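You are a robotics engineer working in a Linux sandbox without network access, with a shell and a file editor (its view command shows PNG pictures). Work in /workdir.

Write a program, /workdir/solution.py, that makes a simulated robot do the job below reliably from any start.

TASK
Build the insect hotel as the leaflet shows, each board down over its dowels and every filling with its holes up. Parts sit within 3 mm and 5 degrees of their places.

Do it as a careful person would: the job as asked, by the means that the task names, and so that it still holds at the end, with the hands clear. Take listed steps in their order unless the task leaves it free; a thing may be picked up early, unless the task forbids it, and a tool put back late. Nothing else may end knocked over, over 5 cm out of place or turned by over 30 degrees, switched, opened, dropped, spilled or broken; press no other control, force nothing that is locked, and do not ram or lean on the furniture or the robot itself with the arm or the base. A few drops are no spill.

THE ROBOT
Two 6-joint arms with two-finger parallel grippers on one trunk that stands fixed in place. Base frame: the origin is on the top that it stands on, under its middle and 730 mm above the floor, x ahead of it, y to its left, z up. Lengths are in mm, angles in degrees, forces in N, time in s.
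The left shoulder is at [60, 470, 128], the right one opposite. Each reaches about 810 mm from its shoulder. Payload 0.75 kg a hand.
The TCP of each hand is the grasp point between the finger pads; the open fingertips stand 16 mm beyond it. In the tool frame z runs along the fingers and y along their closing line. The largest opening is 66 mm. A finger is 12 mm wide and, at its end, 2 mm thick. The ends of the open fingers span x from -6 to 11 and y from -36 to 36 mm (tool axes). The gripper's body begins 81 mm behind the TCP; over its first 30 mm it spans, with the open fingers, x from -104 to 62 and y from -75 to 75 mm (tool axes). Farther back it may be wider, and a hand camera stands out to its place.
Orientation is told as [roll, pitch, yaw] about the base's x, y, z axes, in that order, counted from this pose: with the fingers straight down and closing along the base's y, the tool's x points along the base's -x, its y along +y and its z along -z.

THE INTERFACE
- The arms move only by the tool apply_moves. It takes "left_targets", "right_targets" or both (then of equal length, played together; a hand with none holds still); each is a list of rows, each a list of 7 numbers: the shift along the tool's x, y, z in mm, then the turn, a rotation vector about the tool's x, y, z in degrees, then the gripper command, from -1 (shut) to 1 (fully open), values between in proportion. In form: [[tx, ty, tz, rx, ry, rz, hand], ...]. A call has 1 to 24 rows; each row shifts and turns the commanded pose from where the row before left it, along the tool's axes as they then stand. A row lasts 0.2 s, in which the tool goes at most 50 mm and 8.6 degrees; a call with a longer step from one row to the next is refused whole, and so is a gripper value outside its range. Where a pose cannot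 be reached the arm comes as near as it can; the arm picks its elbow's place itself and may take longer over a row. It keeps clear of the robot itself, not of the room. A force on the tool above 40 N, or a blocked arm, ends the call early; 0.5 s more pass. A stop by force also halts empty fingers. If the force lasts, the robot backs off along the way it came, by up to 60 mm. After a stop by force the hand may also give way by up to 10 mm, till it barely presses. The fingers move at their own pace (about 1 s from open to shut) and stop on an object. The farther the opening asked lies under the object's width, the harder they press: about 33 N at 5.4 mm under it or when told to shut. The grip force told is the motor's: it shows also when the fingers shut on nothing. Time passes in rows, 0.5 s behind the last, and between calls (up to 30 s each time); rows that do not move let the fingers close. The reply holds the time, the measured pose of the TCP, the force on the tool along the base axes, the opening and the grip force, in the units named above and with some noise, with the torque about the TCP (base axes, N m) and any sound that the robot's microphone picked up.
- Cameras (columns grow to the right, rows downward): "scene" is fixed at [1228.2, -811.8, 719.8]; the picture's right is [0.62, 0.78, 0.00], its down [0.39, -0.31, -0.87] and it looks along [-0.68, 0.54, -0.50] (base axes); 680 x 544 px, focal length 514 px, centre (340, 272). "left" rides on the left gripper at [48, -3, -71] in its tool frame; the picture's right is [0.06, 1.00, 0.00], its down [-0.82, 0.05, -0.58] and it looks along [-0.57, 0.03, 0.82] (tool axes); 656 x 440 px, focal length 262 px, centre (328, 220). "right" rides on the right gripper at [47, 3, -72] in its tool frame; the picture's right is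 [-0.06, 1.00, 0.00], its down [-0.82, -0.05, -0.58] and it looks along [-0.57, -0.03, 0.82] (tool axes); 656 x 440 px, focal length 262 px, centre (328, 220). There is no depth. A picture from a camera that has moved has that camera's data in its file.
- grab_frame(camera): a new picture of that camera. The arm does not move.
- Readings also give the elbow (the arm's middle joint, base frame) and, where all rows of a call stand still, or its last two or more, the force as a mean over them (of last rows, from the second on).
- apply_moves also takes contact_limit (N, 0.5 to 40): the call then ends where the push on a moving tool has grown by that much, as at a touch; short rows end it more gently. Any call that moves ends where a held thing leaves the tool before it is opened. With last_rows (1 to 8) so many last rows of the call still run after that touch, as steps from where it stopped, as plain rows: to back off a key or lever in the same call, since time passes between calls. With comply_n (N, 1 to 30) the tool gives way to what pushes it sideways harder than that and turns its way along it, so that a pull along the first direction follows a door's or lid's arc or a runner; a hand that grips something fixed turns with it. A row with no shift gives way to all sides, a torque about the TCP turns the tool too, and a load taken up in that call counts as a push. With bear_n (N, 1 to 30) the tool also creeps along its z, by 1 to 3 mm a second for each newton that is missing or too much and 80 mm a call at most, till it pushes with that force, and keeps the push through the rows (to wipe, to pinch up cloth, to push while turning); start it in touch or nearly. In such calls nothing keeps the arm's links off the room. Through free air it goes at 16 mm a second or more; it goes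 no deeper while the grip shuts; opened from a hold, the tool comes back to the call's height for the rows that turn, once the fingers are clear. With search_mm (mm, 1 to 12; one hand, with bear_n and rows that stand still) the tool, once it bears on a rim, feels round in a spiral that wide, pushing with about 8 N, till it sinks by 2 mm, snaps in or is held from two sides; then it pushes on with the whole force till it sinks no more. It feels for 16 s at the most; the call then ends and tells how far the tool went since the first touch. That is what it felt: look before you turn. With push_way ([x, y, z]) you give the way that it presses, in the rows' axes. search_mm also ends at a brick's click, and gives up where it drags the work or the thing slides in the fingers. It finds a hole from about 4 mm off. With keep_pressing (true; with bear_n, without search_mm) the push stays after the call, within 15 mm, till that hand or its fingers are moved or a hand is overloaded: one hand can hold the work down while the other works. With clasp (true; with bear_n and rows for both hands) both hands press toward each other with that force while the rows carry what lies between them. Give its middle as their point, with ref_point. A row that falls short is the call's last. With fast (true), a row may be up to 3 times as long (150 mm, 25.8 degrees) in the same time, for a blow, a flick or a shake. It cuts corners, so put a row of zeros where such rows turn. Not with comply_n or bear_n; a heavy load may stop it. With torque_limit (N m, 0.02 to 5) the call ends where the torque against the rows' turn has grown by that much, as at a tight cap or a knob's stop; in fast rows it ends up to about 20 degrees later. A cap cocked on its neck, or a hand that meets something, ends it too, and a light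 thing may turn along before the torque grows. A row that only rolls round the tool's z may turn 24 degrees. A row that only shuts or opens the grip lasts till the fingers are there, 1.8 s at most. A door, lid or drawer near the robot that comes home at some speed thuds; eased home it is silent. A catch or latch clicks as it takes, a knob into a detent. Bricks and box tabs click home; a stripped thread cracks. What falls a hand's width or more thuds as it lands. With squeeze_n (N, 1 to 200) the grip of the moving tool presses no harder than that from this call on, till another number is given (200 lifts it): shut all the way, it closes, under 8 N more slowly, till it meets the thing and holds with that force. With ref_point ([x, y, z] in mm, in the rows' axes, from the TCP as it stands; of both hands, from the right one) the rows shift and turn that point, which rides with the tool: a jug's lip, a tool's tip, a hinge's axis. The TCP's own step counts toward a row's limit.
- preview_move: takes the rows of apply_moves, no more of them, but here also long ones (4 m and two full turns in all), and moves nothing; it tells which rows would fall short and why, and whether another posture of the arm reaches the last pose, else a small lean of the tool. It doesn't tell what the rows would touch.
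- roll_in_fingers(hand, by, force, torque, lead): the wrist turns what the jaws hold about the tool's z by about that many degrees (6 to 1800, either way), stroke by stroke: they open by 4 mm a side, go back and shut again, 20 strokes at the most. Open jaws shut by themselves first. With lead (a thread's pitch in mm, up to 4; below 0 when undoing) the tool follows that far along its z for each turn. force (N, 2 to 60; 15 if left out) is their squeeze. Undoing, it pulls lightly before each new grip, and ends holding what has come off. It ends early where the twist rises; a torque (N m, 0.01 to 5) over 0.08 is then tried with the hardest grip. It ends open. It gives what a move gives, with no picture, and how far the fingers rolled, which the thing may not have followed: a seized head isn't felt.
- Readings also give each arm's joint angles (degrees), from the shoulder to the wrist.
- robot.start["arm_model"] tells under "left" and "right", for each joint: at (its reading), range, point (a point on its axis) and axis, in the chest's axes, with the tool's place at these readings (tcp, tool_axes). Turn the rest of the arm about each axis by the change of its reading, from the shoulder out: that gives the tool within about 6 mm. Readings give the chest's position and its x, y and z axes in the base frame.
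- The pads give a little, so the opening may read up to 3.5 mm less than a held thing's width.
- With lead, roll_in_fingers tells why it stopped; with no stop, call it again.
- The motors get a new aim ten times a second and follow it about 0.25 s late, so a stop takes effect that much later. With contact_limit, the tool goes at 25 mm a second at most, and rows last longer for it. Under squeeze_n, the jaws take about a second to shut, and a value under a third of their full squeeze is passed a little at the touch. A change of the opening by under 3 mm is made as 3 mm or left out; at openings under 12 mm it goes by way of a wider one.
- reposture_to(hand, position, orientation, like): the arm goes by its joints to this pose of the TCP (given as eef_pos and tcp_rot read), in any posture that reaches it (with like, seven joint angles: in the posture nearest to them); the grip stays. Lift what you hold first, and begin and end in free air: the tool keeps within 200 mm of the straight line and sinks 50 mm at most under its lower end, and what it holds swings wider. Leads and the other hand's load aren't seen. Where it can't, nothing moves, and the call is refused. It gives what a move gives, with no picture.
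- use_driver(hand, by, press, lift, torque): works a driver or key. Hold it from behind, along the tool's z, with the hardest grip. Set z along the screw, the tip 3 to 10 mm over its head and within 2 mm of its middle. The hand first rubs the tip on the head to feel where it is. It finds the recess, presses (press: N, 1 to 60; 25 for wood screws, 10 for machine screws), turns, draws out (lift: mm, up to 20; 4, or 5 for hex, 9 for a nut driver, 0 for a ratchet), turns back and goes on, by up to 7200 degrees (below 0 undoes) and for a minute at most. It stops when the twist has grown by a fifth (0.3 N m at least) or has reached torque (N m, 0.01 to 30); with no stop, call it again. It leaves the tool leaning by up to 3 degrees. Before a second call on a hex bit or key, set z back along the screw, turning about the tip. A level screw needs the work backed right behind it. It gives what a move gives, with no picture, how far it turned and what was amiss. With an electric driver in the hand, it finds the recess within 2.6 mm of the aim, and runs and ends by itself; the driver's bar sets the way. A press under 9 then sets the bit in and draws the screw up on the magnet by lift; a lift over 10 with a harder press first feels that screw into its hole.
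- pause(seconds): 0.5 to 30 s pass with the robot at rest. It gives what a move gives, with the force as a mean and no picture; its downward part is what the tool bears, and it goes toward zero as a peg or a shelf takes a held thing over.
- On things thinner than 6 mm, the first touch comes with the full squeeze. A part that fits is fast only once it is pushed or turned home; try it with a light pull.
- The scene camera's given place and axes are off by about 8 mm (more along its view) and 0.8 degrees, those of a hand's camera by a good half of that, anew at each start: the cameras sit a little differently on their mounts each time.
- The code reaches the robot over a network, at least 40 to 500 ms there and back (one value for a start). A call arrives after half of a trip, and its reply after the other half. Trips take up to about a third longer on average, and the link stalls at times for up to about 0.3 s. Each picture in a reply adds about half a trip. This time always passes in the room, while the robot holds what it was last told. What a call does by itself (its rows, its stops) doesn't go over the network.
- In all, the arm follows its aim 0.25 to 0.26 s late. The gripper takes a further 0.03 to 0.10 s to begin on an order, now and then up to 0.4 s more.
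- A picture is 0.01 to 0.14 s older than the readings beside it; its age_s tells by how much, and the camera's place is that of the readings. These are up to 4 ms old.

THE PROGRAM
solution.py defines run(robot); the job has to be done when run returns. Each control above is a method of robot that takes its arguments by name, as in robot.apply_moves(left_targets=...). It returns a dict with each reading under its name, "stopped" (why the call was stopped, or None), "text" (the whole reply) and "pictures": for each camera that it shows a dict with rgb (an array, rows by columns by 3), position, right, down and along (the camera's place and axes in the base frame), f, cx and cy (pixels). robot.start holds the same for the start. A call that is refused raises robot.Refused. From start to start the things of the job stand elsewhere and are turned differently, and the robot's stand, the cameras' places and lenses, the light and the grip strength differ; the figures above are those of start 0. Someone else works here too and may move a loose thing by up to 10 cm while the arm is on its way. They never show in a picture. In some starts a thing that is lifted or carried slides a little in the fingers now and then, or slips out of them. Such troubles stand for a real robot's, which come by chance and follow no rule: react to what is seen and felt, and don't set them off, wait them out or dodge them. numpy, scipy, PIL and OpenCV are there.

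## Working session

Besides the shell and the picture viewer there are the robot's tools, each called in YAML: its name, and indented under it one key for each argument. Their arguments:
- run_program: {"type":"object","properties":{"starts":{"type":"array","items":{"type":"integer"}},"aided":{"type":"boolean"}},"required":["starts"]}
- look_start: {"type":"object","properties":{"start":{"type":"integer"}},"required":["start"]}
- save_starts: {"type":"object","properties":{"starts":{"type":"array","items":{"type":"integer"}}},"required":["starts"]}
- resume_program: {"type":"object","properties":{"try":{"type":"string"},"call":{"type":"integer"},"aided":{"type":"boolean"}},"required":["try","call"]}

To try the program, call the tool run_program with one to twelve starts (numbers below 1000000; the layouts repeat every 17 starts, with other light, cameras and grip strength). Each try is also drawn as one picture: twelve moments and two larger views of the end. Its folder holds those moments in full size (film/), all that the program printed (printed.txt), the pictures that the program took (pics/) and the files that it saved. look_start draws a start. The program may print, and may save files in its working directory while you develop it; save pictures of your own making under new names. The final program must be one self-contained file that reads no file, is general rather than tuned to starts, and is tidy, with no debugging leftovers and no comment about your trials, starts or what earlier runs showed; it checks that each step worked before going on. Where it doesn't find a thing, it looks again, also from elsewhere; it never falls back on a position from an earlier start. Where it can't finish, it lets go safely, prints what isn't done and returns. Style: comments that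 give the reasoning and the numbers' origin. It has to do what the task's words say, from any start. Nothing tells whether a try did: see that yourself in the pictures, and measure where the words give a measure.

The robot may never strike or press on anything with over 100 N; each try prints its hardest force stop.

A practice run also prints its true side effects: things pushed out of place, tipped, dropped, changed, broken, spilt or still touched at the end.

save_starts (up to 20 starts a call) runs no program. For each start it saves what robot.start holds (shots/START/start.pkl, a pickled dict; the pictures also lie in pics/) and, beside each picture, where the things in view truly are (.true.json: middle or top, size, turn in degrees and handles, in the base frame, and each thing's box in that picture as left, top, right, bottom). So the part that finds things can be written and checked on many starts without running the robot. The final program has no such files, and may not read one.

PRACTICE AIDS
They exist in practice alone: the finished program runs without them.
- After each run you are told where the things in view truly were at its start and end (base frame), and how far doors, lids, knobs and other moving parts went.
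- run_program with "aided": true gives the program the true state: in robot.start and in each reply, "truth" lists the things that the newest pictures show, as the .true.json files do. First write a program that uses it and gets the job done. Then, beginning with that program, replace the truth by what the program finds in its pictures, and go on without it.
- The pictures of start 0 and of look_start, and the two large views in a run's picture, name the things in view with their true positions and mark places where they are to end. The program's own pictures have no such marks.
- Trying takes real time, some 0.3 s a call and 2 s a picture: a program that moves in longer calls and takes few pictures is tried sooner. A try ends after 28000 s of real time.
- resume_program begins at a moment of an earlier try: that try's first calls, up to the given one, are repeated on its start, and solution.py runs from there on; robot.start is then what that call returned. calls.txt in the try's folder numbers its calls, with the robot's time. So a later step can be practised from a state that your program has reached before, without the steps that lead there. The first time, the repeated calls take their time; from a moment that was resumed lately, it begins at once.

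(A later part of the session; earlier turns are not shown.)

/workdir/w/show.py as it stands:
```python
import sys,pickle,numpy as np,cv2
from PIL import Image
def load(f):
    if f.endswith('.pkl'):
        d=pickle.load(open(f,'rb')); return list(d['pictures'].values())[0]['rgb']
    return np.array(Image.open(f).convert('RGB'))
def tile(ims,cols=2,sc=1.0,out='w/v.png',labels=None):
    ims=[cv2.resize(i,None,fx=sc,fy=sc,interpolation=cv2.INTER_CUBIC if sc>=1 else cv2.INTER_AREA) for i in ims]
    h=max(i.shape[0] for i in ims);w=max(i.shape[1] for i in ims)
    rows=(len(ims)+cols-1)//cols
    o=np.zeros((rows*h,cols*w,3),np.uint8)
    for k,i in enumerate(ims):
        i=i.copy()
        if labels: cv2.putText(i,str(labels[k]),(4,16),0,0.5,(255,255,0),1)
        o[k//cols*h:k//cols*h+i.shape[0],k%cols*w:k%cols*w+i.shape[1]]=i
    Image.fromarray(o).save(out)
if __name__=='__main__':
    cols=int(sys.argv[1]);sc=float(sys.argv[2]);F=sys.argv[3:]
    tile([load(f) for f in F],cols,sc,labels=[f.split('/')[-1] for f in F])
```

View /workdir/w/v.png

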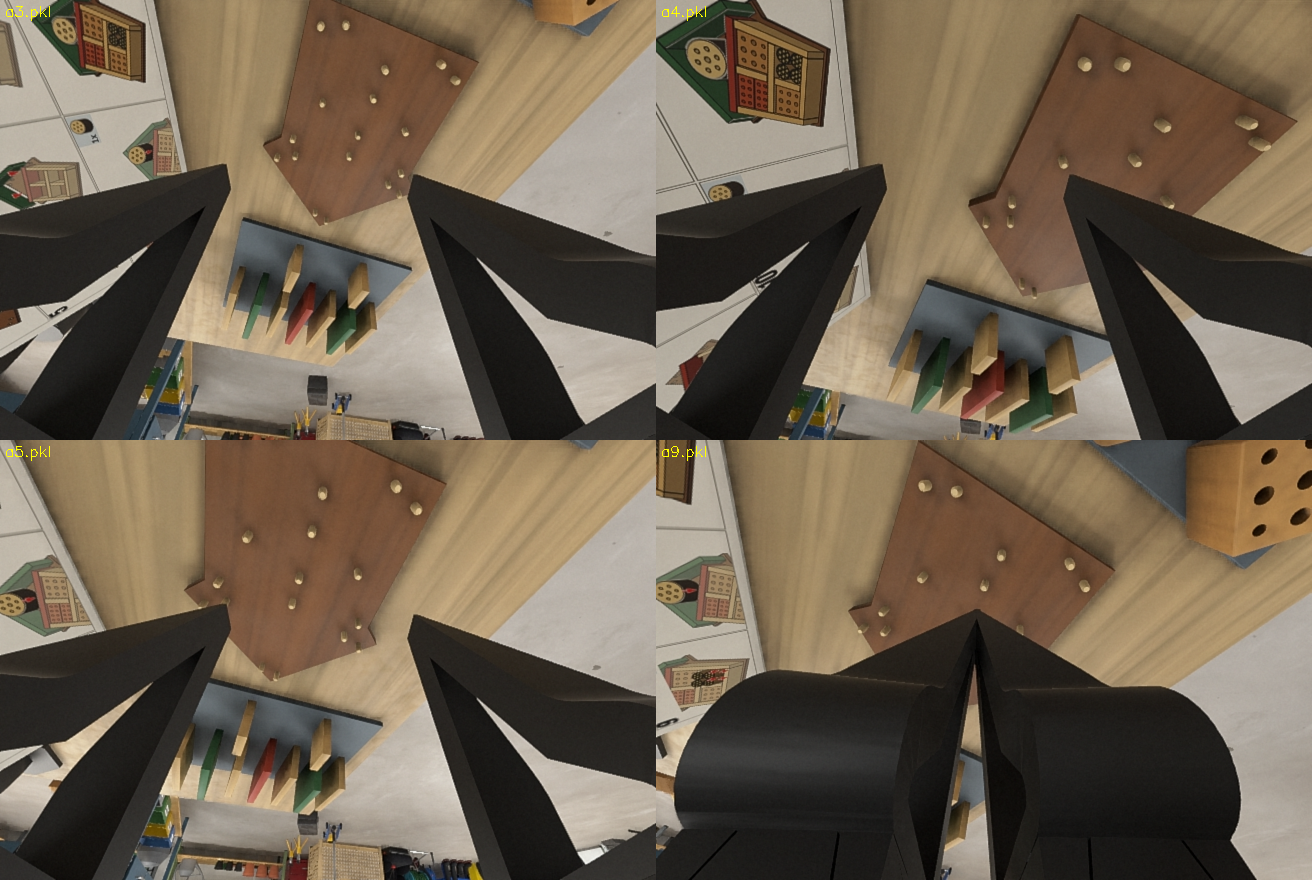

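```bash
cd /workdir; cat > w/t1.py <<'E'
import pickle,numpy as np,json,cv2
from PIL import Image
import sys; sys.path.insert(0,'w')
from show import tile
def cam(s): return pickle.load(open(f'shots/{s}/start.pkl','rb'))['pictures']['scene']
def ray(c,u,v): return np.array(c['along'])+np.array(c['right'])*(u-c['cx'])/c['f']+np.array(c['down'])*(v-c['cy'])/c['f']
def hit(c,u,v,z=0):
    d=ray(c,u,v);p=np.array(c['position']);return p+d*(z-p[2])/d[2]
k=680/900
for s,off,P in [(0,(0,0),[(400,392),(528,318),(339,243),(335,356)]),(12,(900,720),[(1092,1141),(1231,941),(936,974),(973,1098)]),(7,(0,720),[(297,1015),(467,912),(208,863),(245,954)]),(11,(0,720),[(436,962),(575,1099),(497,829),(650,1049)])]:
    c=cam(s);q=[((u-off[0])*k,(v-off[1])*k) for u,v in P]
    a,b,e=hit(c,*q[0]),hit(c,*q[1]),hit(c,*q[3])
    n=(b-a)/np.linalg.norm(b-a);d=ray(c,*q[2]);p=np.array(c['position']);t=p+d*((a-p)@n)/(d@n)
    print(s,a.round(),b.round(),np.linalg.norm(b-a).round(),'top',t.round(),'base',e.round())
S=[0,1,2,3,4,6,7,8,9,10,11,12,13,14,15,16]
ims=[]
for s in S:
    c=cam(s)
    sc=0.4
    X,Y=np.meshgrid(np.linspace(850,-200,420),np.linspace(650,-650,520),indexing='ij')
    P=np.stack([X,Y,0*X],-1)-np.array(c['position'])
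    z=P@np.array(c['along']);u=c['cx']+c['f']*(P@np.array(c['right']))/z;v=c['cy']+c['f']*(P@np.array(c['down']))/z
    im=cv2.remap(c['rgb'],u.astype('f4'),v.astype('f4'),cv2.INTER_LINEAR)
    for y in (470,-470):
        cv2.circle(im,(int((650-y)*sc),int((850-60)*sc)),int(570*sc),(0,255,255),1)
        cv2.circle(im,(int((650-y)*sc),int((850-60)*sc)),int(90*sc),(0,255,255),1)
    ims.append(im)
tile(ims,4,0.9,labels=S)
E
python3 w/t1.py
```

```text
0 [ 292. -193.    0.] [215. 228.   0.] 428.0 top [ 147. -219.  270.] base [  89. -220.    0.]
12 [ 322. -172.    0.] [382. 229.   0.] 405.0 top [ 179. -150.  274.] base [ 132. -150.    0.]
7 [ 65. 134.   0.] [420. 360.  -0.] 421.0 top [-32. 287. 240.] base [-41. 297.   0.]
11 [13. 78.  0.] [366. 335.   0.] 436.0 top [-72. 195. 262.] base [246. 487.   0.]
```

View /workdir/w/v.png

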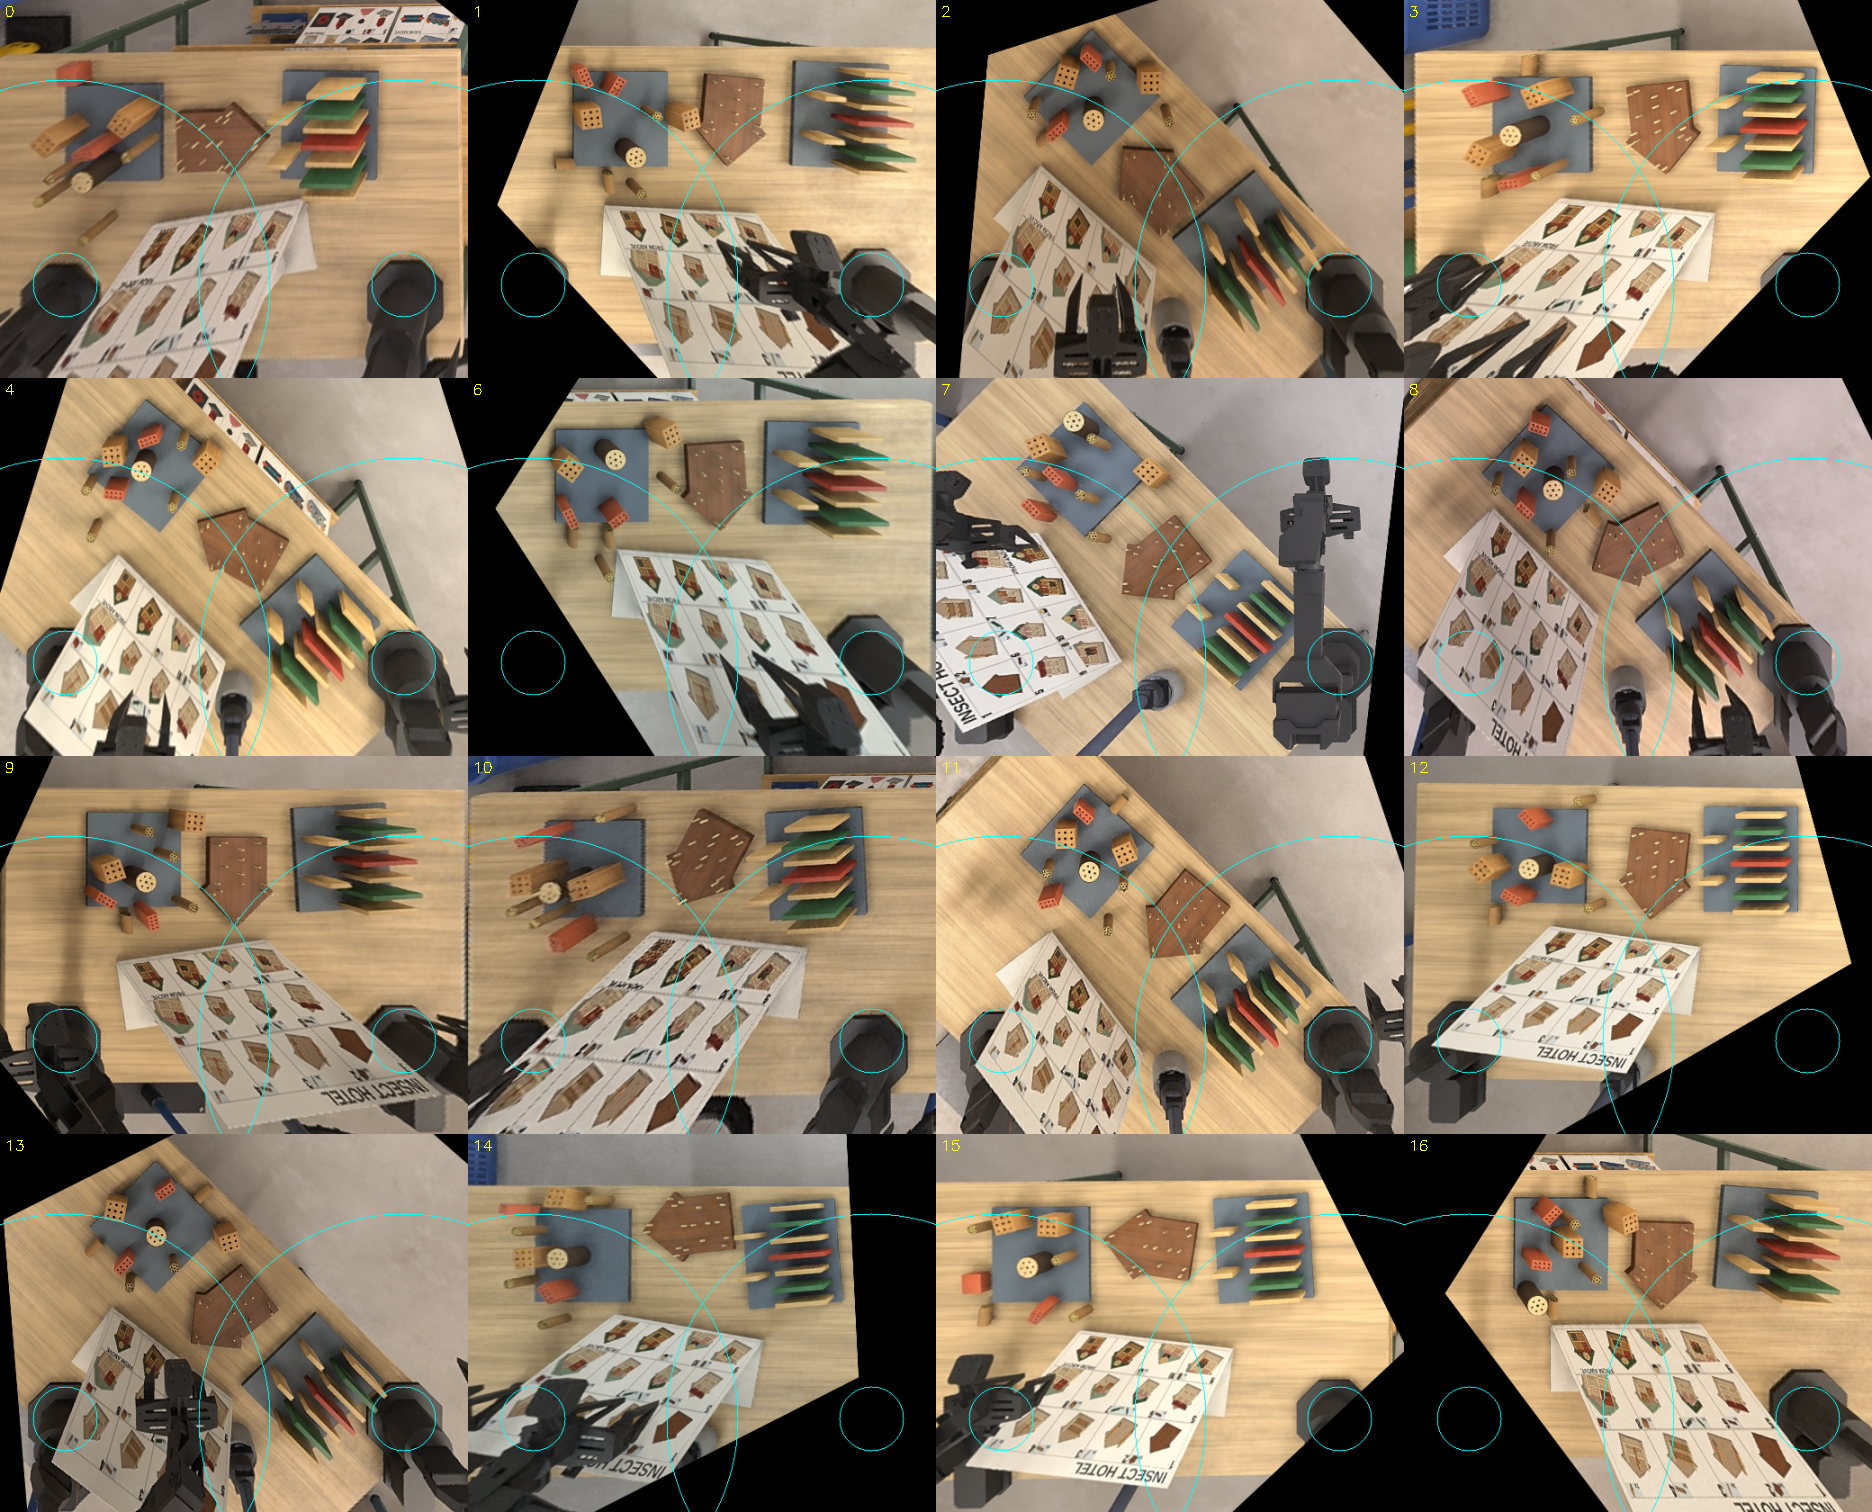

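```bash
cd /workdir; cat > w/base.py <<'E'
import numpy as np, time, pickle, os
from scipy.spatial.transform import Rotation as Rot
np.set_printoptions(suppress=True,precision=2,linewidth=160)
R0=np.diag([-1.,1,-1])
def rot(ax,a): return Rot.from_euler(ax,a,degrees=True).as_matrix()
def rpy(r,p,y): return rot('xyz',[r,p,y])@R0
def torpy(R): return Rot.from_matrix(R@R0).as_euler('xyz',degrees=True)
SH={'left':np.array([60.,470,128]),'right':np.array([60.,-470,128])}
L1=np.hypot(300,60);L2=300.;L3=199.8;A1=np.degrees(np.arctan2(60,300))
def fk(side,q):
    R=rot('z',q[0]);e=SH[side]+R@rot('y',q[1]+A1)@[0,0,L1]
    R=R@rot('y',q[1]+q[2]);w=e+R[:,2]*L2
    R=R@rot('ZYZ',q[3:]);return w+R[:,2]*L3,R
def ik(side,p,R):
    w=p-R[:,2]*L3-SH[side];d=np.linalg.norm(w)
    if d>604: return None
    b=np.degrees(np.arctan2(w[1],w[0]));up=np.degrees(np.arctan2(np.hypot(w[0],w[1]),w[2]))
    a=np.degrees(np.arccos((L1**2+d*d-L2**2)/(2*L1*d)));c=np.degrees(np.arccos((L2**2+d*d-L1**2)/(2*L2*d)))
    q2=up-a-A1;q3=up+c-q2
    e=Rot.from_matrix((rot('z',b)@rot('y',q2+q3)).T@R).as_euler('ZYZ',degrees=True)
    return np.array([b,q2,q3,*e])
class A:
    def __init__(s,robot,side):
        s.r=robot;s.side=side;s.last=robot.start;s.g=1.0;s.v=True
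        s.sync()
    def sync(s): s.cp,s.cR=s.pose()
    def pose(s): return np.array(s.last[s.side+'_eef_pos'],float),rpy(*s.last[s.side+'_tcp_rot'])
    def rows(s,path,g=None):
        if g is not None: s.g=g
        out=[]
        for p,R in path:
            out.append([*map(float,s.cR.T@(p-s.cp)),*map(float,Rot.from_matrix(s.cR.T@R).as_rotvec(degrees=True)),s.g])
            s.cp,s.cR=np.array(p,float),R
        return out
    def line(s,p,R,step=40,ang=8):
        rv=Rot.from_matrix(s.cR.T@R).as_rotvec()
        n=int(max(1,np.ceil(np.linalg.norm(p-s.cp)/step),np.ceil(np.degrees(np.linalg.norm(rv))/ang)))
        return [(s.cp+(p-s.cp)*i/n,s.cR@Rot.from_rotvec(rv*i/n).as_matrix()) for i in range(1,n+1)]
    def arc(s,p,R,step=40,ang=7):
        a,b=ik(s.side,s.cp,s.cR),ik(s.side,p,R)
        assert a is not None and b is not None,(a,b)
        for n in range(1,200):
            P=[fk(s.side,a+(b-a)*i/n) for i in range(n+1)]
            if all(np.linalg.norm(u[0]-v[0])<step and np.degrees(Rot.from_matrix(u[1].T@v[1]).magnitude())<ang for u,v in zip(P,P[1:])): return P[1:]
    def go(s,p,R=None,g=None,step=40,ang=8,j=False,**k):
        p=np.array(p,float);R=s.cR if R is None else R
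        assert ik(s.side,p,R) is not None,('far',p)
        rows=s.rows((s.arc if j else s.line)(p,R,step,ang),g)
        while rows:
            s.call(rows[:24],**k);rows=rows[24:]
            if s.last['stopped']: s.sync();break
        return s.last
    def call(s,rows,**k):
        s.last=s.r.apply_moves(**{s.side+'_targets':rows},**k)
        L=s.last;d=s.side;p,R=s.pose()
        if s.v: print(d[0],'cmd',s.cp.round(1),'err',(p-s.cp).round(1),Rot.from_matrix(R@s.cR.T).as_rotvec(degrees=True).round(1),'F',L[d+'_ft_force'],'op',L[d+'_opening'],L[d+'_finger_force'],'t',L['clock'],L['stopped'] or '')
        return L
    def snap(s,name,cam=None):
        r=s.r.grab_frame(camera=cam or s.side)
        pickle.dump(r,open(name+'.pkl','wb'))
        return r
def tool(bear,tilt,spin=0):
    return rot('z',bear)@rot('y',180-tilt)@rot('z',-spin)
E
cat w/base.py > solution.py; cat >> solution.py <<'E'
def run(robot):
    a=A(robot,'left')
    print(ik('left',*a.pose()),robot.start['left_joint angles'])
    a.go([400,190,150],rpy(0,0,0),g=-1)
    a.go([440,172,60])
    a.go([440,172,0],contact_limit=10,step=10)
    print(a.last['text'])
    a.go(a.pose()[0]+[0,0,0.1]);a.go(a.cp+[0,0,4])
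    a.go(a.cp+[0,-50,0],contact_limit=25,step=10)
    a.snap('s0','scene')
    a.go(a.cp+[0,10,100])
    a.go([390,300,120])
    a.go([390,300,50])
    a.go([390,300,0],contact_limit=10,step=10)
    a.go(a.cp+[0,0,3])
    a.go(a.cp+[60,0,0],contact_limit=25,step=10)
    a.snap('s1','scene')
    a.go(a.cp+[-10,0,150])
    a.go([400,300,200])
    a.go([380,200,200],rpy(0,0,-150),j=True);a.snap('a0')
    a.go([330,130,170],rpy(0,-10,-170),j=True);a.snap('a1')
    a.go([300,130,260],rpy(0,-10,-170),j=True);a.snap('a2')
    a.go([330,50,200],rpy(0,-10,-170),j=True);a.snap('a3')
    a.go([330,300,200],rpy(0,0,-90),j=True)
    a.go([185,340,160],rpy(0,0,-90),j=True)
    a.go([185,340,80])
    a.go([185,190,80],contact_limit=20,step=10)
    a.snap('s2','scene')
    a.go(a.cp+[0,60,0])
E
```

```text
(no output)
```

run_program:
  starts: [0]
  aided: true

```text
start 0: the program ran to its end; ended at 46 s after 30 calls; force stops 0; side effects: none; picture: runs/004_start0/film.png
truly, at the start (base frame, mm): hotel back board middle [498.0, 23.0, 12.0], turned -178.0 degrees; hotel side board middle [574.0, -310.0, 37.0], turned 88.0 degrees; hotel side board middle [407.0, -306.0, 37.0], turned 88.0 degrees; hotel cross board middle [490.0, -308.0, 37.0], turned 88.0 degrees; hotel cross board middle [658.0, -312.0, 37.0], turned 88.0 degrees; hotel divider middle [596.0, -179.0, 37.0], turned 88.0 degrees; hotel divider middle [486.0, -176.0, 37.0], turned 88.0 degrees; hotel ceiling board middle [532.0, -309.0, 37.0], turned 88.0 degrees; long roof board middle [449.0, -307.0, 41.0], turned 88.0 degrees; short roof board middle [616.0, -311.0, 41.0], turned 88.0 degrees; drilled nest block middle [592.0, 225.0, 34.0], turned 143.0 degrees; drilled nest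 block middle [543.0, 420.0, 34.0], turned -45.0 degrees; clay nest brick middle [513.0, 322.0, 34.0], turned -79.0 degrees; clay nest brick middle [687.0, 423.0, 13.0], turned -86.0 degrees; reed bundle middle [399.0, 432.0, 34.0], turned 131.0 degrees; reed bundle middle [509.0, 209.0, 34.0], turned 33.0 degrees
truly, at the end (base frame, mm): hotel back board middle [504.0, 0.0, 12.0], turned -174.0 degrees; hotel side board middle [574.0, -310.0, 37.0], turned 88.0 degrees; hotel side board middle [407.0, -306.0, 37.0], turned 88.0 degrees; hotel cross board middle [490.0, -308.0, 37.0], turned 88.0 degrees; hotel cross board middle [658.0, -312.0, 37.0], turned 88.0 degrees; hotel divider middle [596.0, -179.0, 37.0], turned 88.0 degrees; hotel divider middle [486.0, -176.0, 37.0], turned 88.0 degrees; hotel ceiling board middle [532.0, -309.0, 37.0], turned 88.0 degrees; long roof board middle [449.0, -307.0, 41.0], turned 88.0 degrees; short roof board middle [616.0, -311.0, 41.0], turned 88.0 degrees; drilled nest block middle [592.0, 225.0, 34.0], turned 143.0 degrees; drilled nest block middle [543.0, 420.0, 34.0], turned -45.0 degrees; clay nest brick middle [534.0, 324.0, 34.0], turned -88.0 degrees; clay nest brick middle [687.0, 423.0, 13.0], turned -86.0 degrees; reed bundle middle [399.0, 432.0, 34.0], turned 131.0 degrees; reed bundle middle [509.0, 209.0, 34.0], turned 33.0 degrees
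 [115.0, -517.0, 425.0]
left joints allow a turn about the tool's z of: [210.0, -130.0]
chest position: [0.1, 0.0, 128.0]
chest axes: [[1.0, 0.0, 0.0001], [0.0, 1.0, 0.0], [-0.0001, 0.0, 1.0]]
stopped in row 6 (left hand): the force on the tool changed by as much as was asked; the commanded pose now lies on the row's line, as far along as the tool got
l cmd [441.9 168.5  14.2] err [ 0.   0.  -0.1] [0. 0. 0.] F [1.4, -1.4, 0.8] op 0.0 24.6 t 6.5 
l cmd [441.9 168.5  18.2] err [-0.8  0.6 -4.1] [0.2 0.2 0. ] F [-0.3, 0.7, -1.6] op 0.0 25.0 t 7.3 
l cmd [441.9 118.5  18.2] err [1.8 3.1 4.9] [-0.1 -0.6  0.1] F [-6.1, 6.9, 0.1] op 0.0 24.9 t 10.0 
l cmd [441.9 128.5 118.2] err [ -1.6   1.2 -17.3] [ 1.3  1.1 -0.1] F [0.6, -0.1, -3.5] op 0.0 24.9 t 11.4 
l cmd [390. 300. 120.] err [ 1.1 -2.5 -4.5] [ 0.3  0.8 -0.1] F [5.6, -3.7, 0.3] op 0.0 25.4 t 13.1 
l cmd [390. 300.  50.] err [ 1.2 -1.7  9.6] [-0.6 -0.9 -0. ] F [0.1, -0.3, 3.2] op 0.0 24.7 t 14.2 
l cmd [390. 300.   0.] err [ 1.8 -2.  23.9] [-0.7 -0.9 -0. ] F [-1.4, 0.1, 1.6] op 0.0 24.4 t 16.7 stopped in row 5 (left hand): the force on the tool changed by as much as was asked; the commanded pose now lies on the row's line, as far along as the tool got
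l cmd [391.8 298.   26.9] err [-3.6  1.7 -3. ] [ 0.5  1.  -0.1] F [-2.5, 0.6, -1.7] op 0.0 25.0 t 17.5 
l cmd [451.8 298.   26.9] err [-3.7 -0.7  1.8] [ 0.1  0.6 -0.1] F [-7.1, 3.1, 1.2] op 0.0 24.8 t 20.6 
l cmd [441.8 298.  176.9] err [  0.6   0.  -16. ] [0.9 2.4 0. ] F [0.5, 0.1, -3.1] op 0.0 24.6 t 22.3 
l cmd [400. 300. 200.] err [ 5.1 -0.4 -8.6] [0.5 1.6 0. ] F [5.4, -2.5, 0.3] op 0.0 25.0 t 23.3 
l cmd [380. 200. 200.] err [0.3 2.5 1.1] [0.  0.4 0.6] F [-4.7, 4.5, -3.1] op 0.0 24.8 t 27.8 
l cmd [330. 130. 170.] err [1.1 4.3 1.6] [0.6 0.1 0.7] F [-5.0, 6.2, -2.1] op 0.0 24.8 t 29.3 
l cmd [300. 130. 260.] err [  4.4  -0.2 -15.6] [2.2 1.3 0.2] F [0.0, -1.4, -3.3] op 0.0 24.9 t 30.8 
l cmd [330.  50. 200.] err [0.4 5.4 0.1] [1.1 0.3 0.1] F [-6.4, 7.3, -3.9] op 0.0 24.8 t 32.3 
l cmd [330. 300. 200.] err [ 0.2 -3.1 -4.3] [ 1.   1.5 -0.5] F [4.8, -3.8, 1.6] op 0.0 24.6 t 35.4 
l cmd [185. 340. 160.] err [2.7 0.1 1.9] [0.8 0.8 0.1] F [3.5, -2.0, 2.3] op 0.0 24.5 t 36.8 
l cmd [185. 340.  80.] err [0.3 0.1 6.9] [-0.1 -0.1  0. ] F [-0.5, 0.2, 2.6] op 0.0 25.1 t 38.1 
l cmd [185. 190.  80.] err [0.1 3.6 2.1] [ 0.4 -0.  -0.1] F [-2.1, 4.2, -1.0] op 0.0 24.6 t 44.7 
l cmd [185. 250.  80.] err [-0.7 -0.6 -1.1] [ 1.4  0.6 -0.2] F [2.1, -5.2, -0.4] op 0.0 24.6 t 46.0
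```

```bash
cd /workdir; head -8 runs/004_start0/printed.txt; python3 w/show.py 2 1.3 runs/004_start0/{a0,a1,a2,a3,s1,s2}.pkl
```

```text
[-41.77  11.73  77.47   0.1   91.29 -41.67] [41.8, 11.8, 0.0, 77.4, -0.1, 91.2, 41.7]
l cmd [400. 190. 150.] err [-1.9 -1.4  8.8] [-0.4 -0.6 -0.2] F [-0.6, -0.8, 2.9] op 0.7 0.1 t 1.0 
l cmd [440. 172.  60.] err [-3.8  0.2  4.9] [ 0.2  0.1 -0.2] F [-5.8, 4.0, -0.5] op 0.0 24.8 t 2.3 
l cmd [440. 172.   0.] err [ 1.9 -3.5 14.1] [-0.4 -0.7 -0.2] F [0.2, -0.2, 2.8] op 0.0 25.8 t 5.6 stopped in row 6 (left hand): the force on the tool changed by as much as was asked; the commanded pose now lies on the row's line, as far along as the tool got
clock: 5.6
left_eef_pos: [441.9, 168.5, 14.1]
left_tcp_rot: [-0.4, -0.7, -0.2]
left_ft_force: [0.2, -0.2, 2.8]
```

View /workdir/w/v.png

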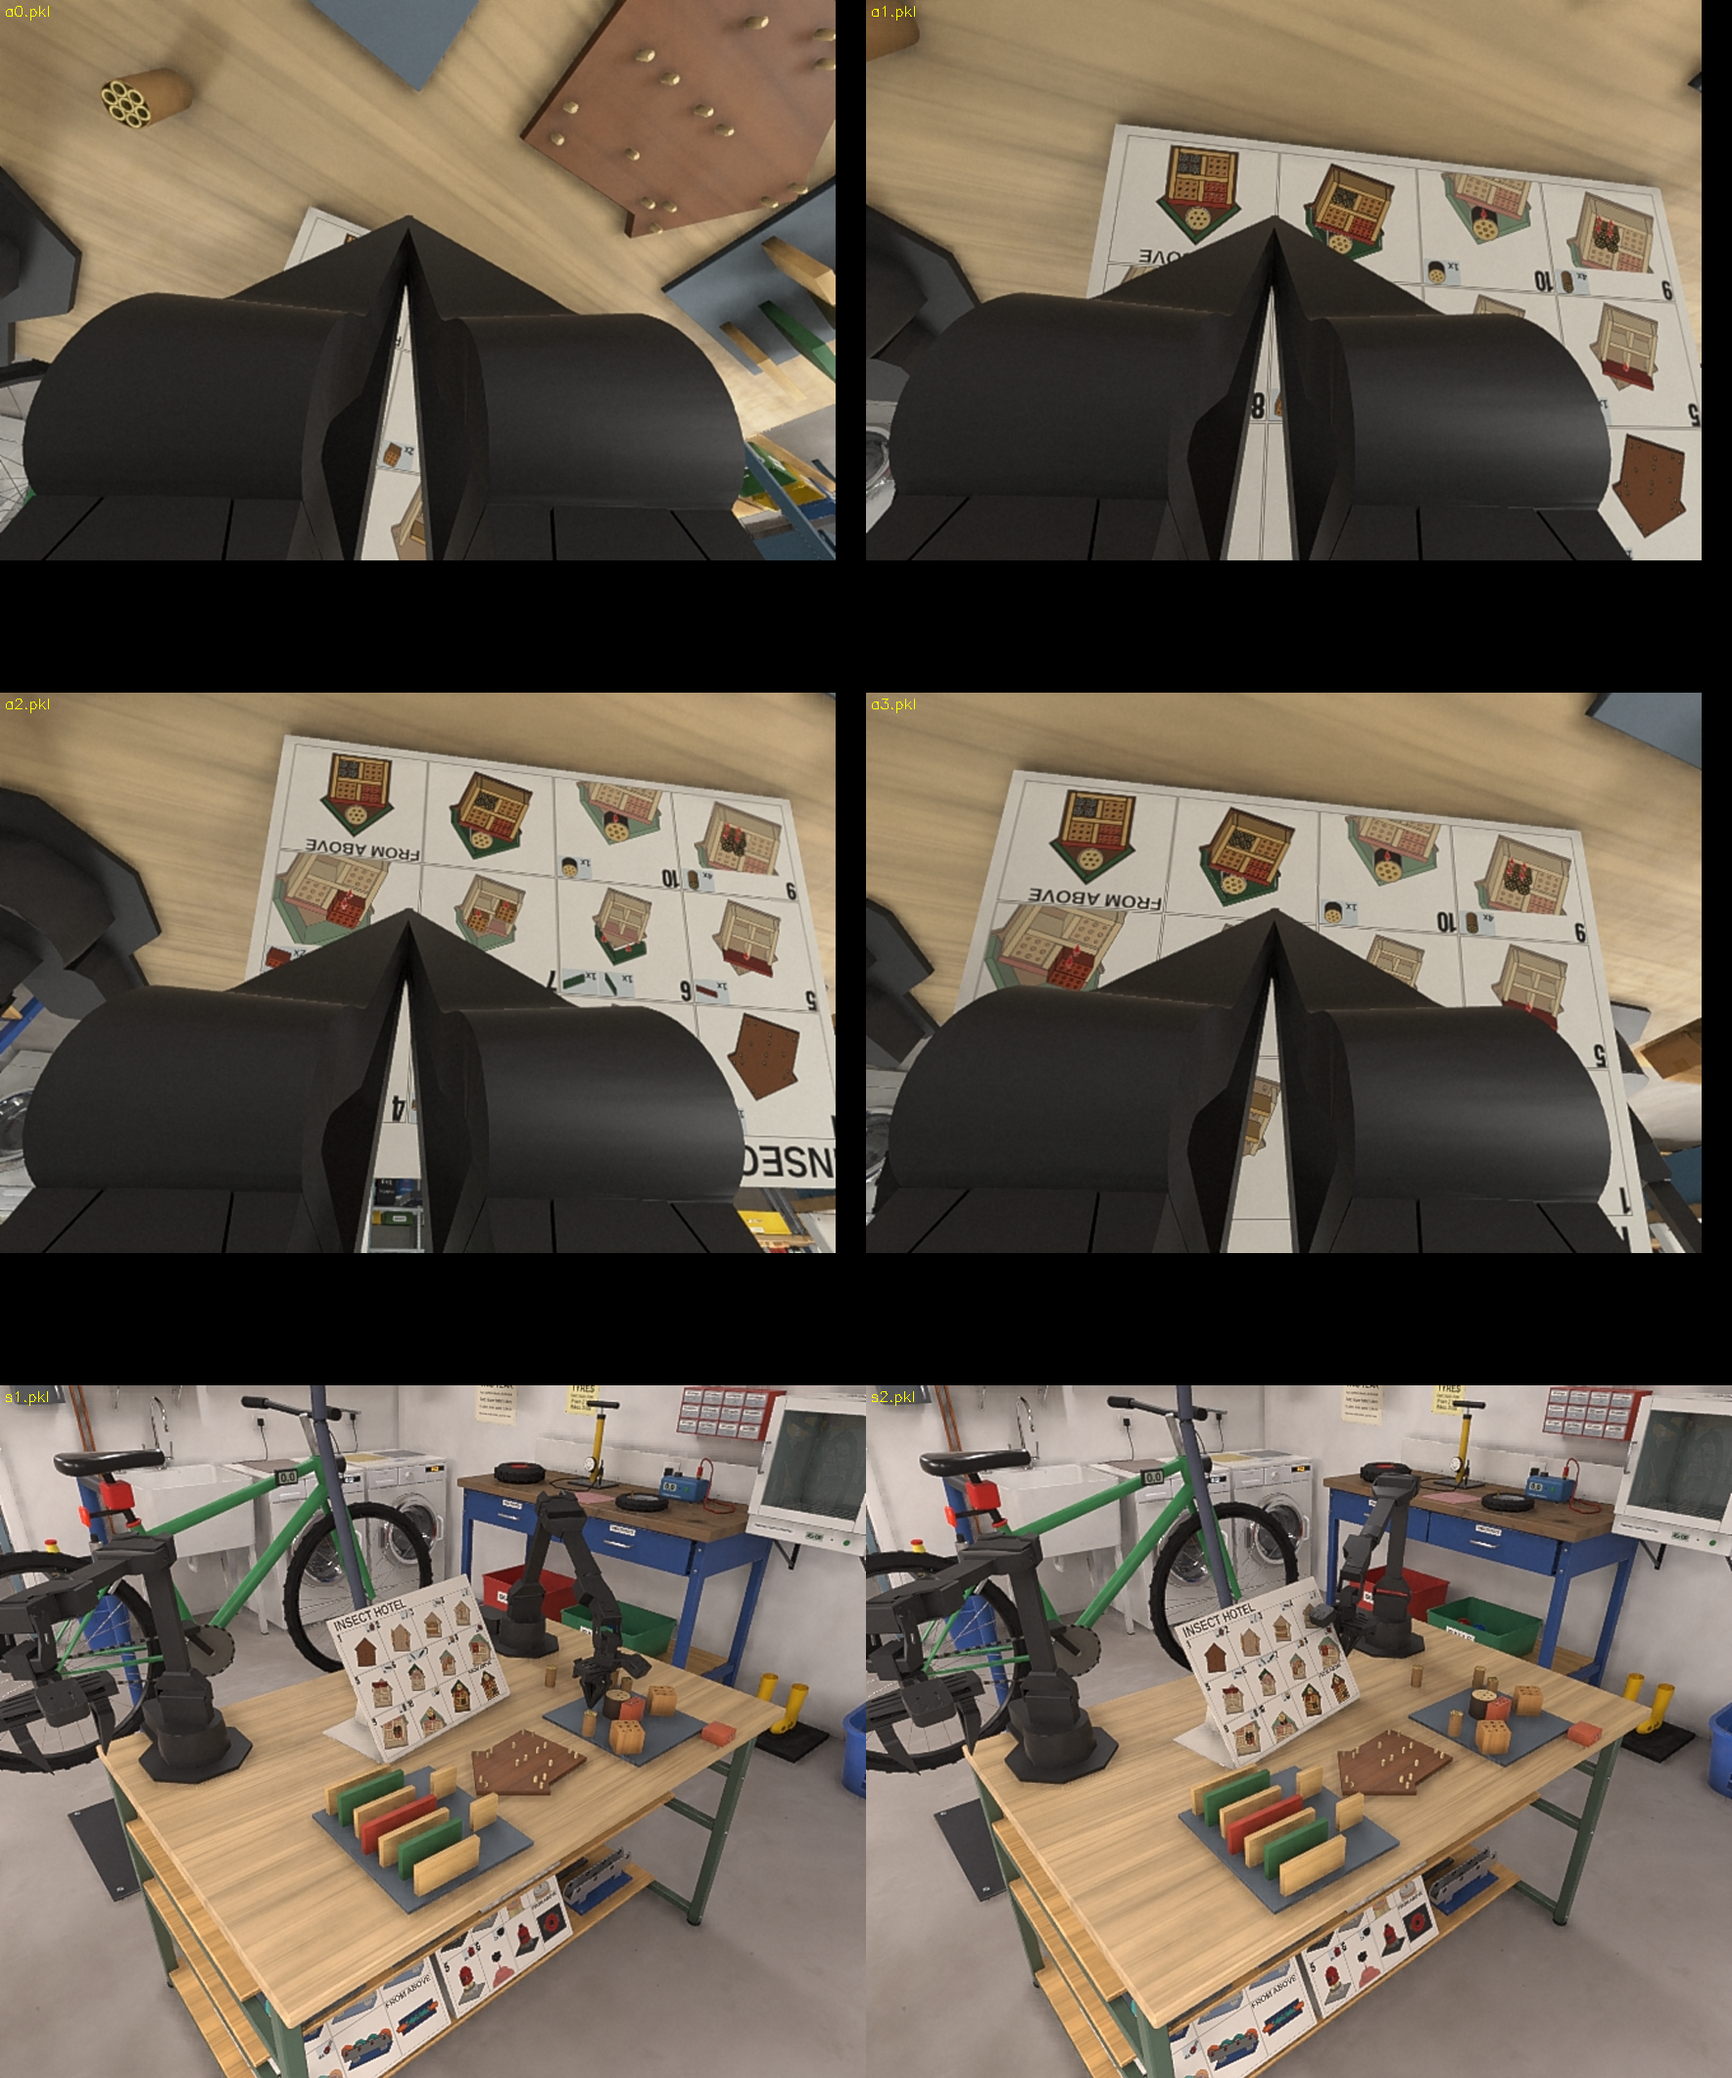

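```bash
cd /workdir; cat > w/t2.py <<'E'
import sys; sys.path.insert(0,'w')
from show import *
a=load('runs/004_start0/a1.pkl')[::-1,::-1];b=load('runs/004_start0/a2.pkl')[::-1,::-1];c=load('runs/003_start0/a4.pkl')
tile([a[235:335,340:440],b[245:345,345:445],b[250:350,225:325],b[250:350,120:220],np.rot90(c[0:150,25:175],-1)[::1].copy()[25:125,25:125],b[330:430,20:120]],3,5)
E
python3 w/t2.py
```

```text
(no output)
```

View /workdir/w/v.png

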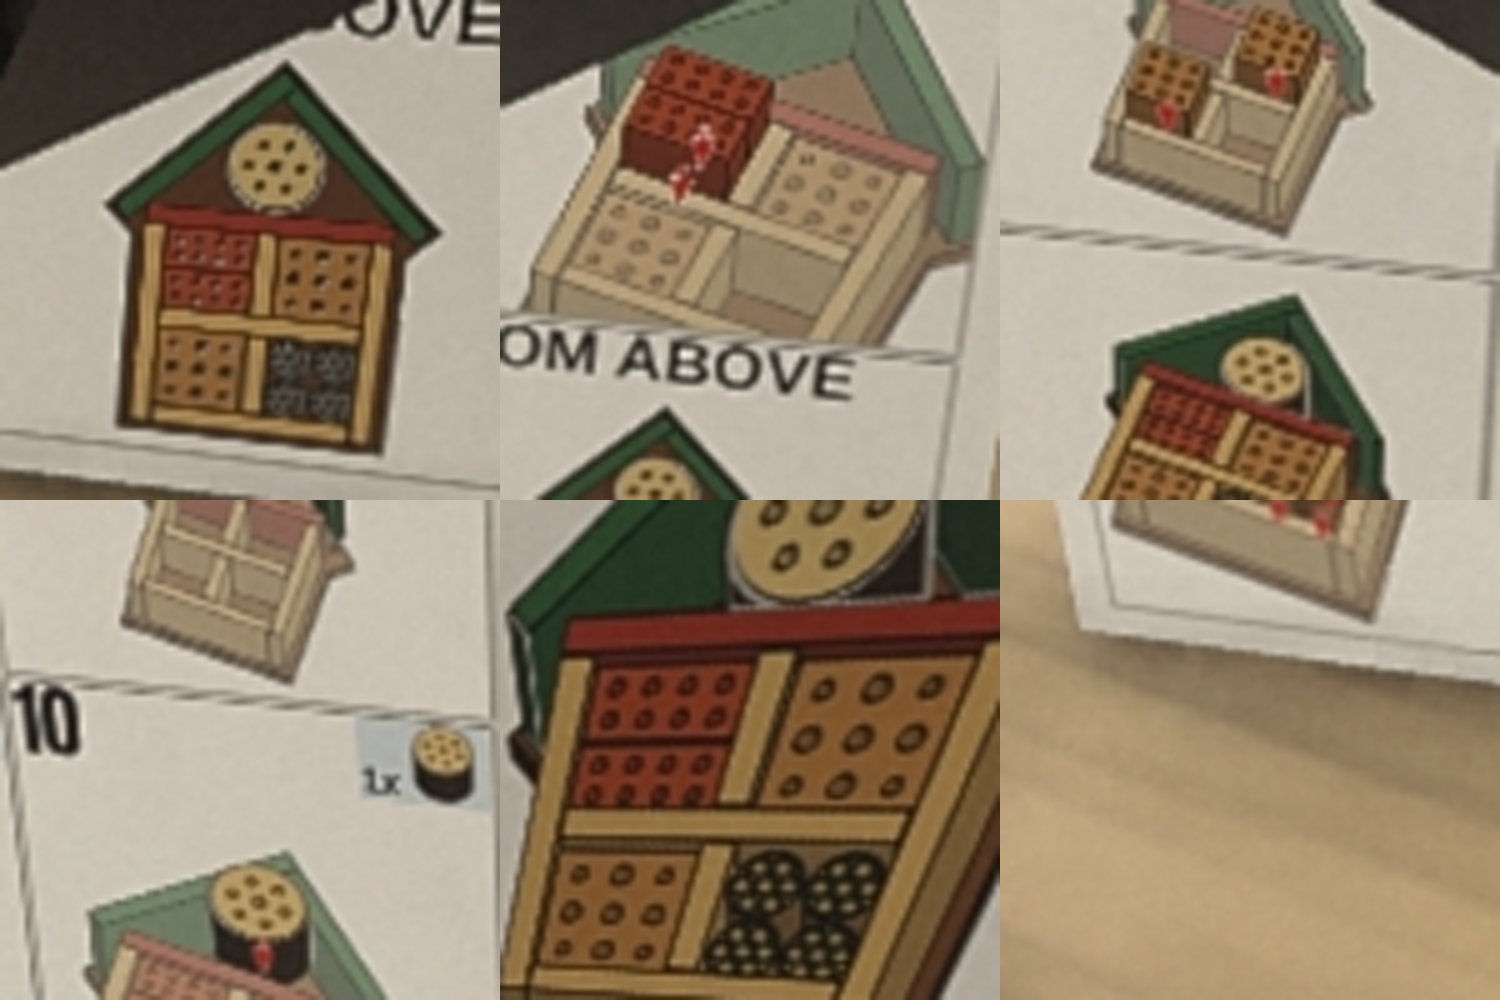

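```bash
cd /workdir
cat w/base.py > solution.py; cat >> solution.py <<'E'
def run(robot):
    log=[]
    rng=np.random.default_rng(0)
    for side,b in (('right',20),('left',-20)):
        a=A(robot,side);a.v=False
        for dist,tilt in ((500,0),(640,35)):
            p=SH[side]+rot('z',b)@[dist,0,0];p[2]=150
            a.go(p,tool(b,tilt),j=True)
            q0=ik(side,a.cp,a.cR)
            def step(q,tag,n=1,hold=0):
                qa=ik(side,a.cp,a.cR)
                rows=a.rows([fk(side,qa+(q-qa)*(i+1)/n) for i in range(n)]+[fk(side,q)]*hold)
                r=a.call(rows);log.append((side,tag,q.copy(),{k:v for k,v in r.items() if k not in('pictures','truth')}))
            sg=np.array([1,1,-1,1,1,1.])
            if tilt==0:
                for v in list(np.arange(0,2.5,.25))+list(np.arange(2.5,-2.5,-.25))+list(np.arange(-2.5,0.1,.25)):
                    step(q0+v*sg,'tri')
            for i in range(20):
                step(q0+rng.uniform(-1,1,6)*[3,2.5,2.5,3,3,3],'rnd',n=int(rng.integers(2,5)))
                if i%5==0: step(log[-1][2],'hold',hold=3)
    pickle.dump(log,open('log.pkl','wb'))
    a=A(robot,'left');a.last=robot.pause(seconds=0.5);a.sync()
    a.go([420,150,200],tool(-45,10),j=True)
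    k=0
    for i in range(400):
        R=tool(-45+rng.uniform(-40,40),rng.uniform(-10,35),rng.uniform(-130,130))
        c=np.array([498,23,12])+rng.uniform(-30,30,3)*[1,1,0]
        d=R@[-0.3,0,0.95]
        cam=c-d*rng.uniform(190,260)
        p=cam-R@[48,0,-71]
        q=ik('left',p,R)
        if q is None or q[2]<35 or p[2]<110 or abs(q[3])>60 or abs(q[5])>160 or q[4]>115 or (p+R@[-104,0,-81])[2]<110: continue
        a.go(p,R,j=True);r=a.snap('c%02d'%k);pickle.dump((a.last,r,q),open('d%02d.pk'%k,'wb'));k+=1
        if k==30: break
E
```

```text
(no output)
```

run_program:
  starts: [0]

```text
start 0: the program ran to its end; ended at 300 s after 244 calls; force stops 0; side effects: none; picture: runs/005_start0/film.png
truly, at the start (base frame, mm): hotel back board middle [498.0, 23.0, 12.0], turned -178.0 degrees; hotel side board middle [574.0, -310.0, 37.0], turned 88.0 degrees; hotel side board middle [407.0, -306.0, 37.0], turned 88.0 degrees; hotel cross board middle [490.0, -308.0, 37.0], turned 88.0 degrees; hotel cross board middle [658.0, -312.0, 37.0], turned 88.0 degrees; hotel divider middle [596.0, -179.0, 37.0], turned 88.0 degrees; hotel divider middle [486.0, -176.0, 37.0], turned 88.0 degrees; hotel ceiling board middle [532.0, -309.0, 37.0], turned 88.0 degrees; long roof board middle [449.0, -307.0, 41.0], turned 88.0 degrees; short roof board middle [616.0, -311.0, 41.0], turned 88.0 degrees; drilled nest block middle [592.0, 225.0, 34.0], turned 143.0 degrees; drilled nest block middle [543.0, 420.0, 34.0], turned -45.0 degrees; clay nest brick middle [513.0, 322.0, 34.0], turned -79.0 degrees; clay nest brick middle [687.0, 423.0, 13.0], turned -86.0 degrees; reed bundle middle [399.0, 432.0, 34.0], turned 131.0 degrees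; reed bundle middle [509.0, 209.0, 34.0], turned 33.0 degrees
truly, at the end (base frame, mm): hotel back board middle [498.0, 23.0, 12.0], turned -178.0 degrees; hotel side board middle [574.0, -310.0, 37.0], turned 88.0 degrees; hotel side board middle [407.0, -306.0, 37.0], turned 88.0 degrees; hotel cross board middle [490.0, -308.0, 37.0], turned 88.0 degrees; hotel cross board middle [658.0, -312.0, 37.0], turned 88.0 degrees; hotel divider middle [596.0, -179.0, 37.0], turned 88.0 degrees; hotel divider middle [486.0, -176.0, 37.0], turned 88.0 degrees; hotel ceiling board middle [532.0, -309.0, 37.0], turned 88.0 degrees; long roof board middle [449.0, -307.0, 41.0], turned 88.0 degrees; short roof board middle [616.0, -311.0, 41.0], turned 88.0 degrees; drilled nest block middle [592.0, 225.0, 34.0], turned 143.0 degrees; drilled nest block middle [543.0, 420.0, 34.0], turned -45.0 degrees; clay nest brick middle [513.0, 322.0, 34.0], turned -79.0 degrees; clay nest brick middle [687.0, 423.0, 13.0], turned -86.0 degrees; reed bundle middle [399.0, 432.0, 34.0], turned 131.0 degrees; reed bundle middle [509.0, 209.0, 34.0], turned 33.0 degrees
 [1.  2.3 1.7] [-0.  -1.3 -0.3] F [-7.5, 6.1, -2.8] op 66.0 0.0 t 231.2 
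l cmd [513.8 122.3 164.3] err [-1.2 -0.3  2.5] [-0.1 -0.7 -0.1] F [-7.5, 5.1, -1.0] op 66.0 0.1 t 234.3 
l cmd [436.4  46.4 133.5] err [  2.8   1.5 -18.6] [ 1.5  0.2 -0.4] F [6.3, -5.1, 0.9] op 66.0 0.2 t 238.7 
l cmd [442.5  80.4 155.5] err [ -0.1  -0.3 -20.5] [1.4 0.8 0.1] F [1.1, -2.0, -3.4] op 66.0 0.1 t 242.2 
l cmd [453.7  50.4 160.9] err [1.2 1.2 1.5] [-0.2 -0.8  0.3] F [-7.3, 9.3, -3.2] op 66.0 0.0 t 244.3 
l cmd [443.7  67.7 154.6] err [  1.1  -1.4 -19.5] [ 1.6  0.3 -0.6] F [8.6, -10.1, 2.2] op 66.0 0.0 t 247.2 
l cmd [443.4  85.5 138.5] err [  0.3  -1.6 -16.1] [ 1.7  0.6 -0.1] F [5.0, -7.0, 0.7] op 66.0 0.1 t 248.8 
l cmd [403.1   1.1 118.1] err [ 1.5  2.4 -0.1] [ 0.2 -0.8 -0.4] F [-3.3, 7.1, -0.7] op 66.0 0.1 t 252.7 
l cmd [451.7 114.  114.9] err [  0.1  -1.3 -15.9] [ 1.4  0.7 -0.3] F [7.1, -4.2, -1.2] op 66.0 0.0 t 255.8 
l cmd [420.8  44.4 131.7] err [1.2 2.1 0.8] [-0.4 -0.8 -0.5] F [-4.7, 6.2, -1.4] op 66.0 0.1 t 258.7 
l cmd [419.6  93.1 120.8] err [  0.4  -0.6 -15. ] [ 1.4  0.5 -0.1] F [5.6, -6.7, -0.8] op 66.0 0.1 t 263.2 
l cmd [446.   73.3 115.5] err [-1.1  0.3  1.1] [ 0.2 -1.5 -0.7] F [-6.2, 4.2, -1.0] op 66.0 0.0 t 265.2 
l cmd [413.7  79.4 165.1] err [  2.5  -0.4 -16.7] [1.1 0.4 0.2] F [4.3, -3.6, -0.8] op 66.0 0.0 t 267.2 
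l cmd [471.3  67.  139.2] err [-2.  -0.8  1.8] [-0.  -0.9 -0. ] F [-7.1, 7.8, -2.5] op 66.0 0.1 t 269.1 
l cmd [454.8  49.6 116.5] err [ 0.6 -2.   4.9] [-0.1 -1.4 -0.7] F [-0.1, -1.3, 3.0] op 66.0 0.1 t 272.2 
l cmd [450.6  99.4 155.3] err [  0.1  -1.8 -16.2] [ 1.5  0.4 -0.7] F [8.1, -5.0, 0.6] op 66.0 0.0 t 274.5 
l cmd [401.8  81.8 161.4] err [  0.6   1.1 -20.2] [1.7 0.6 0.4] F [0.1, 0.0, -3.9] op 66.0 0.0 t 278.6 
l cmd [455.1  66.4 167.1] err [-1.7  0.2  1.6] [ 0.3 -1.2 -0.8] F [-6.4, 7.4, -2.5] op 66.0 0.1 t 280.4 
l cmd [480.1  46.3 146.8] err [-1.1 -1.1  1.6] [ 0.3 -1.1 -0.6] F [-8.9, 9.0, -3.0] op 66.0 0.0 t 281.7 
l cmd [441.9  66.1 162.1] err [  2.1   0.2 -17.7] [ 1.8  0.3 -0.4] F [6.8, -7.1, 1.0] op 66.0 0.1 t 285.6 
l cmd [462.9  47.5 158.8] err [0.9 1.4 1.7] [-0.1 -0.7  0.1] F [-7.9, 7.9, -3.2] op 66.0 0.0 t 291.3 
l cmd [442.   48.6 132.6] err [  2.2   0.8 -18.9] [ 1.8  0.2 -0.3] F [6.3, -8.3, -0.1] op 66.0 0.0 t 293.8 
l cmd [467.2  52.8 164.2] err [-1.3 -0.4  1.8] [ 0.1 -1.2  0.1] F [-7.7, 6.7, -2.3] op 66.0 0.0 t 298.1 
l cmd [437.1  89.2 148.9] err [  1.9   0.4 -16.7] [ 1.3  0.5 -0.4] F [6.3, -6.0, 0.2] op 66.0 0.0 t 299.9
```

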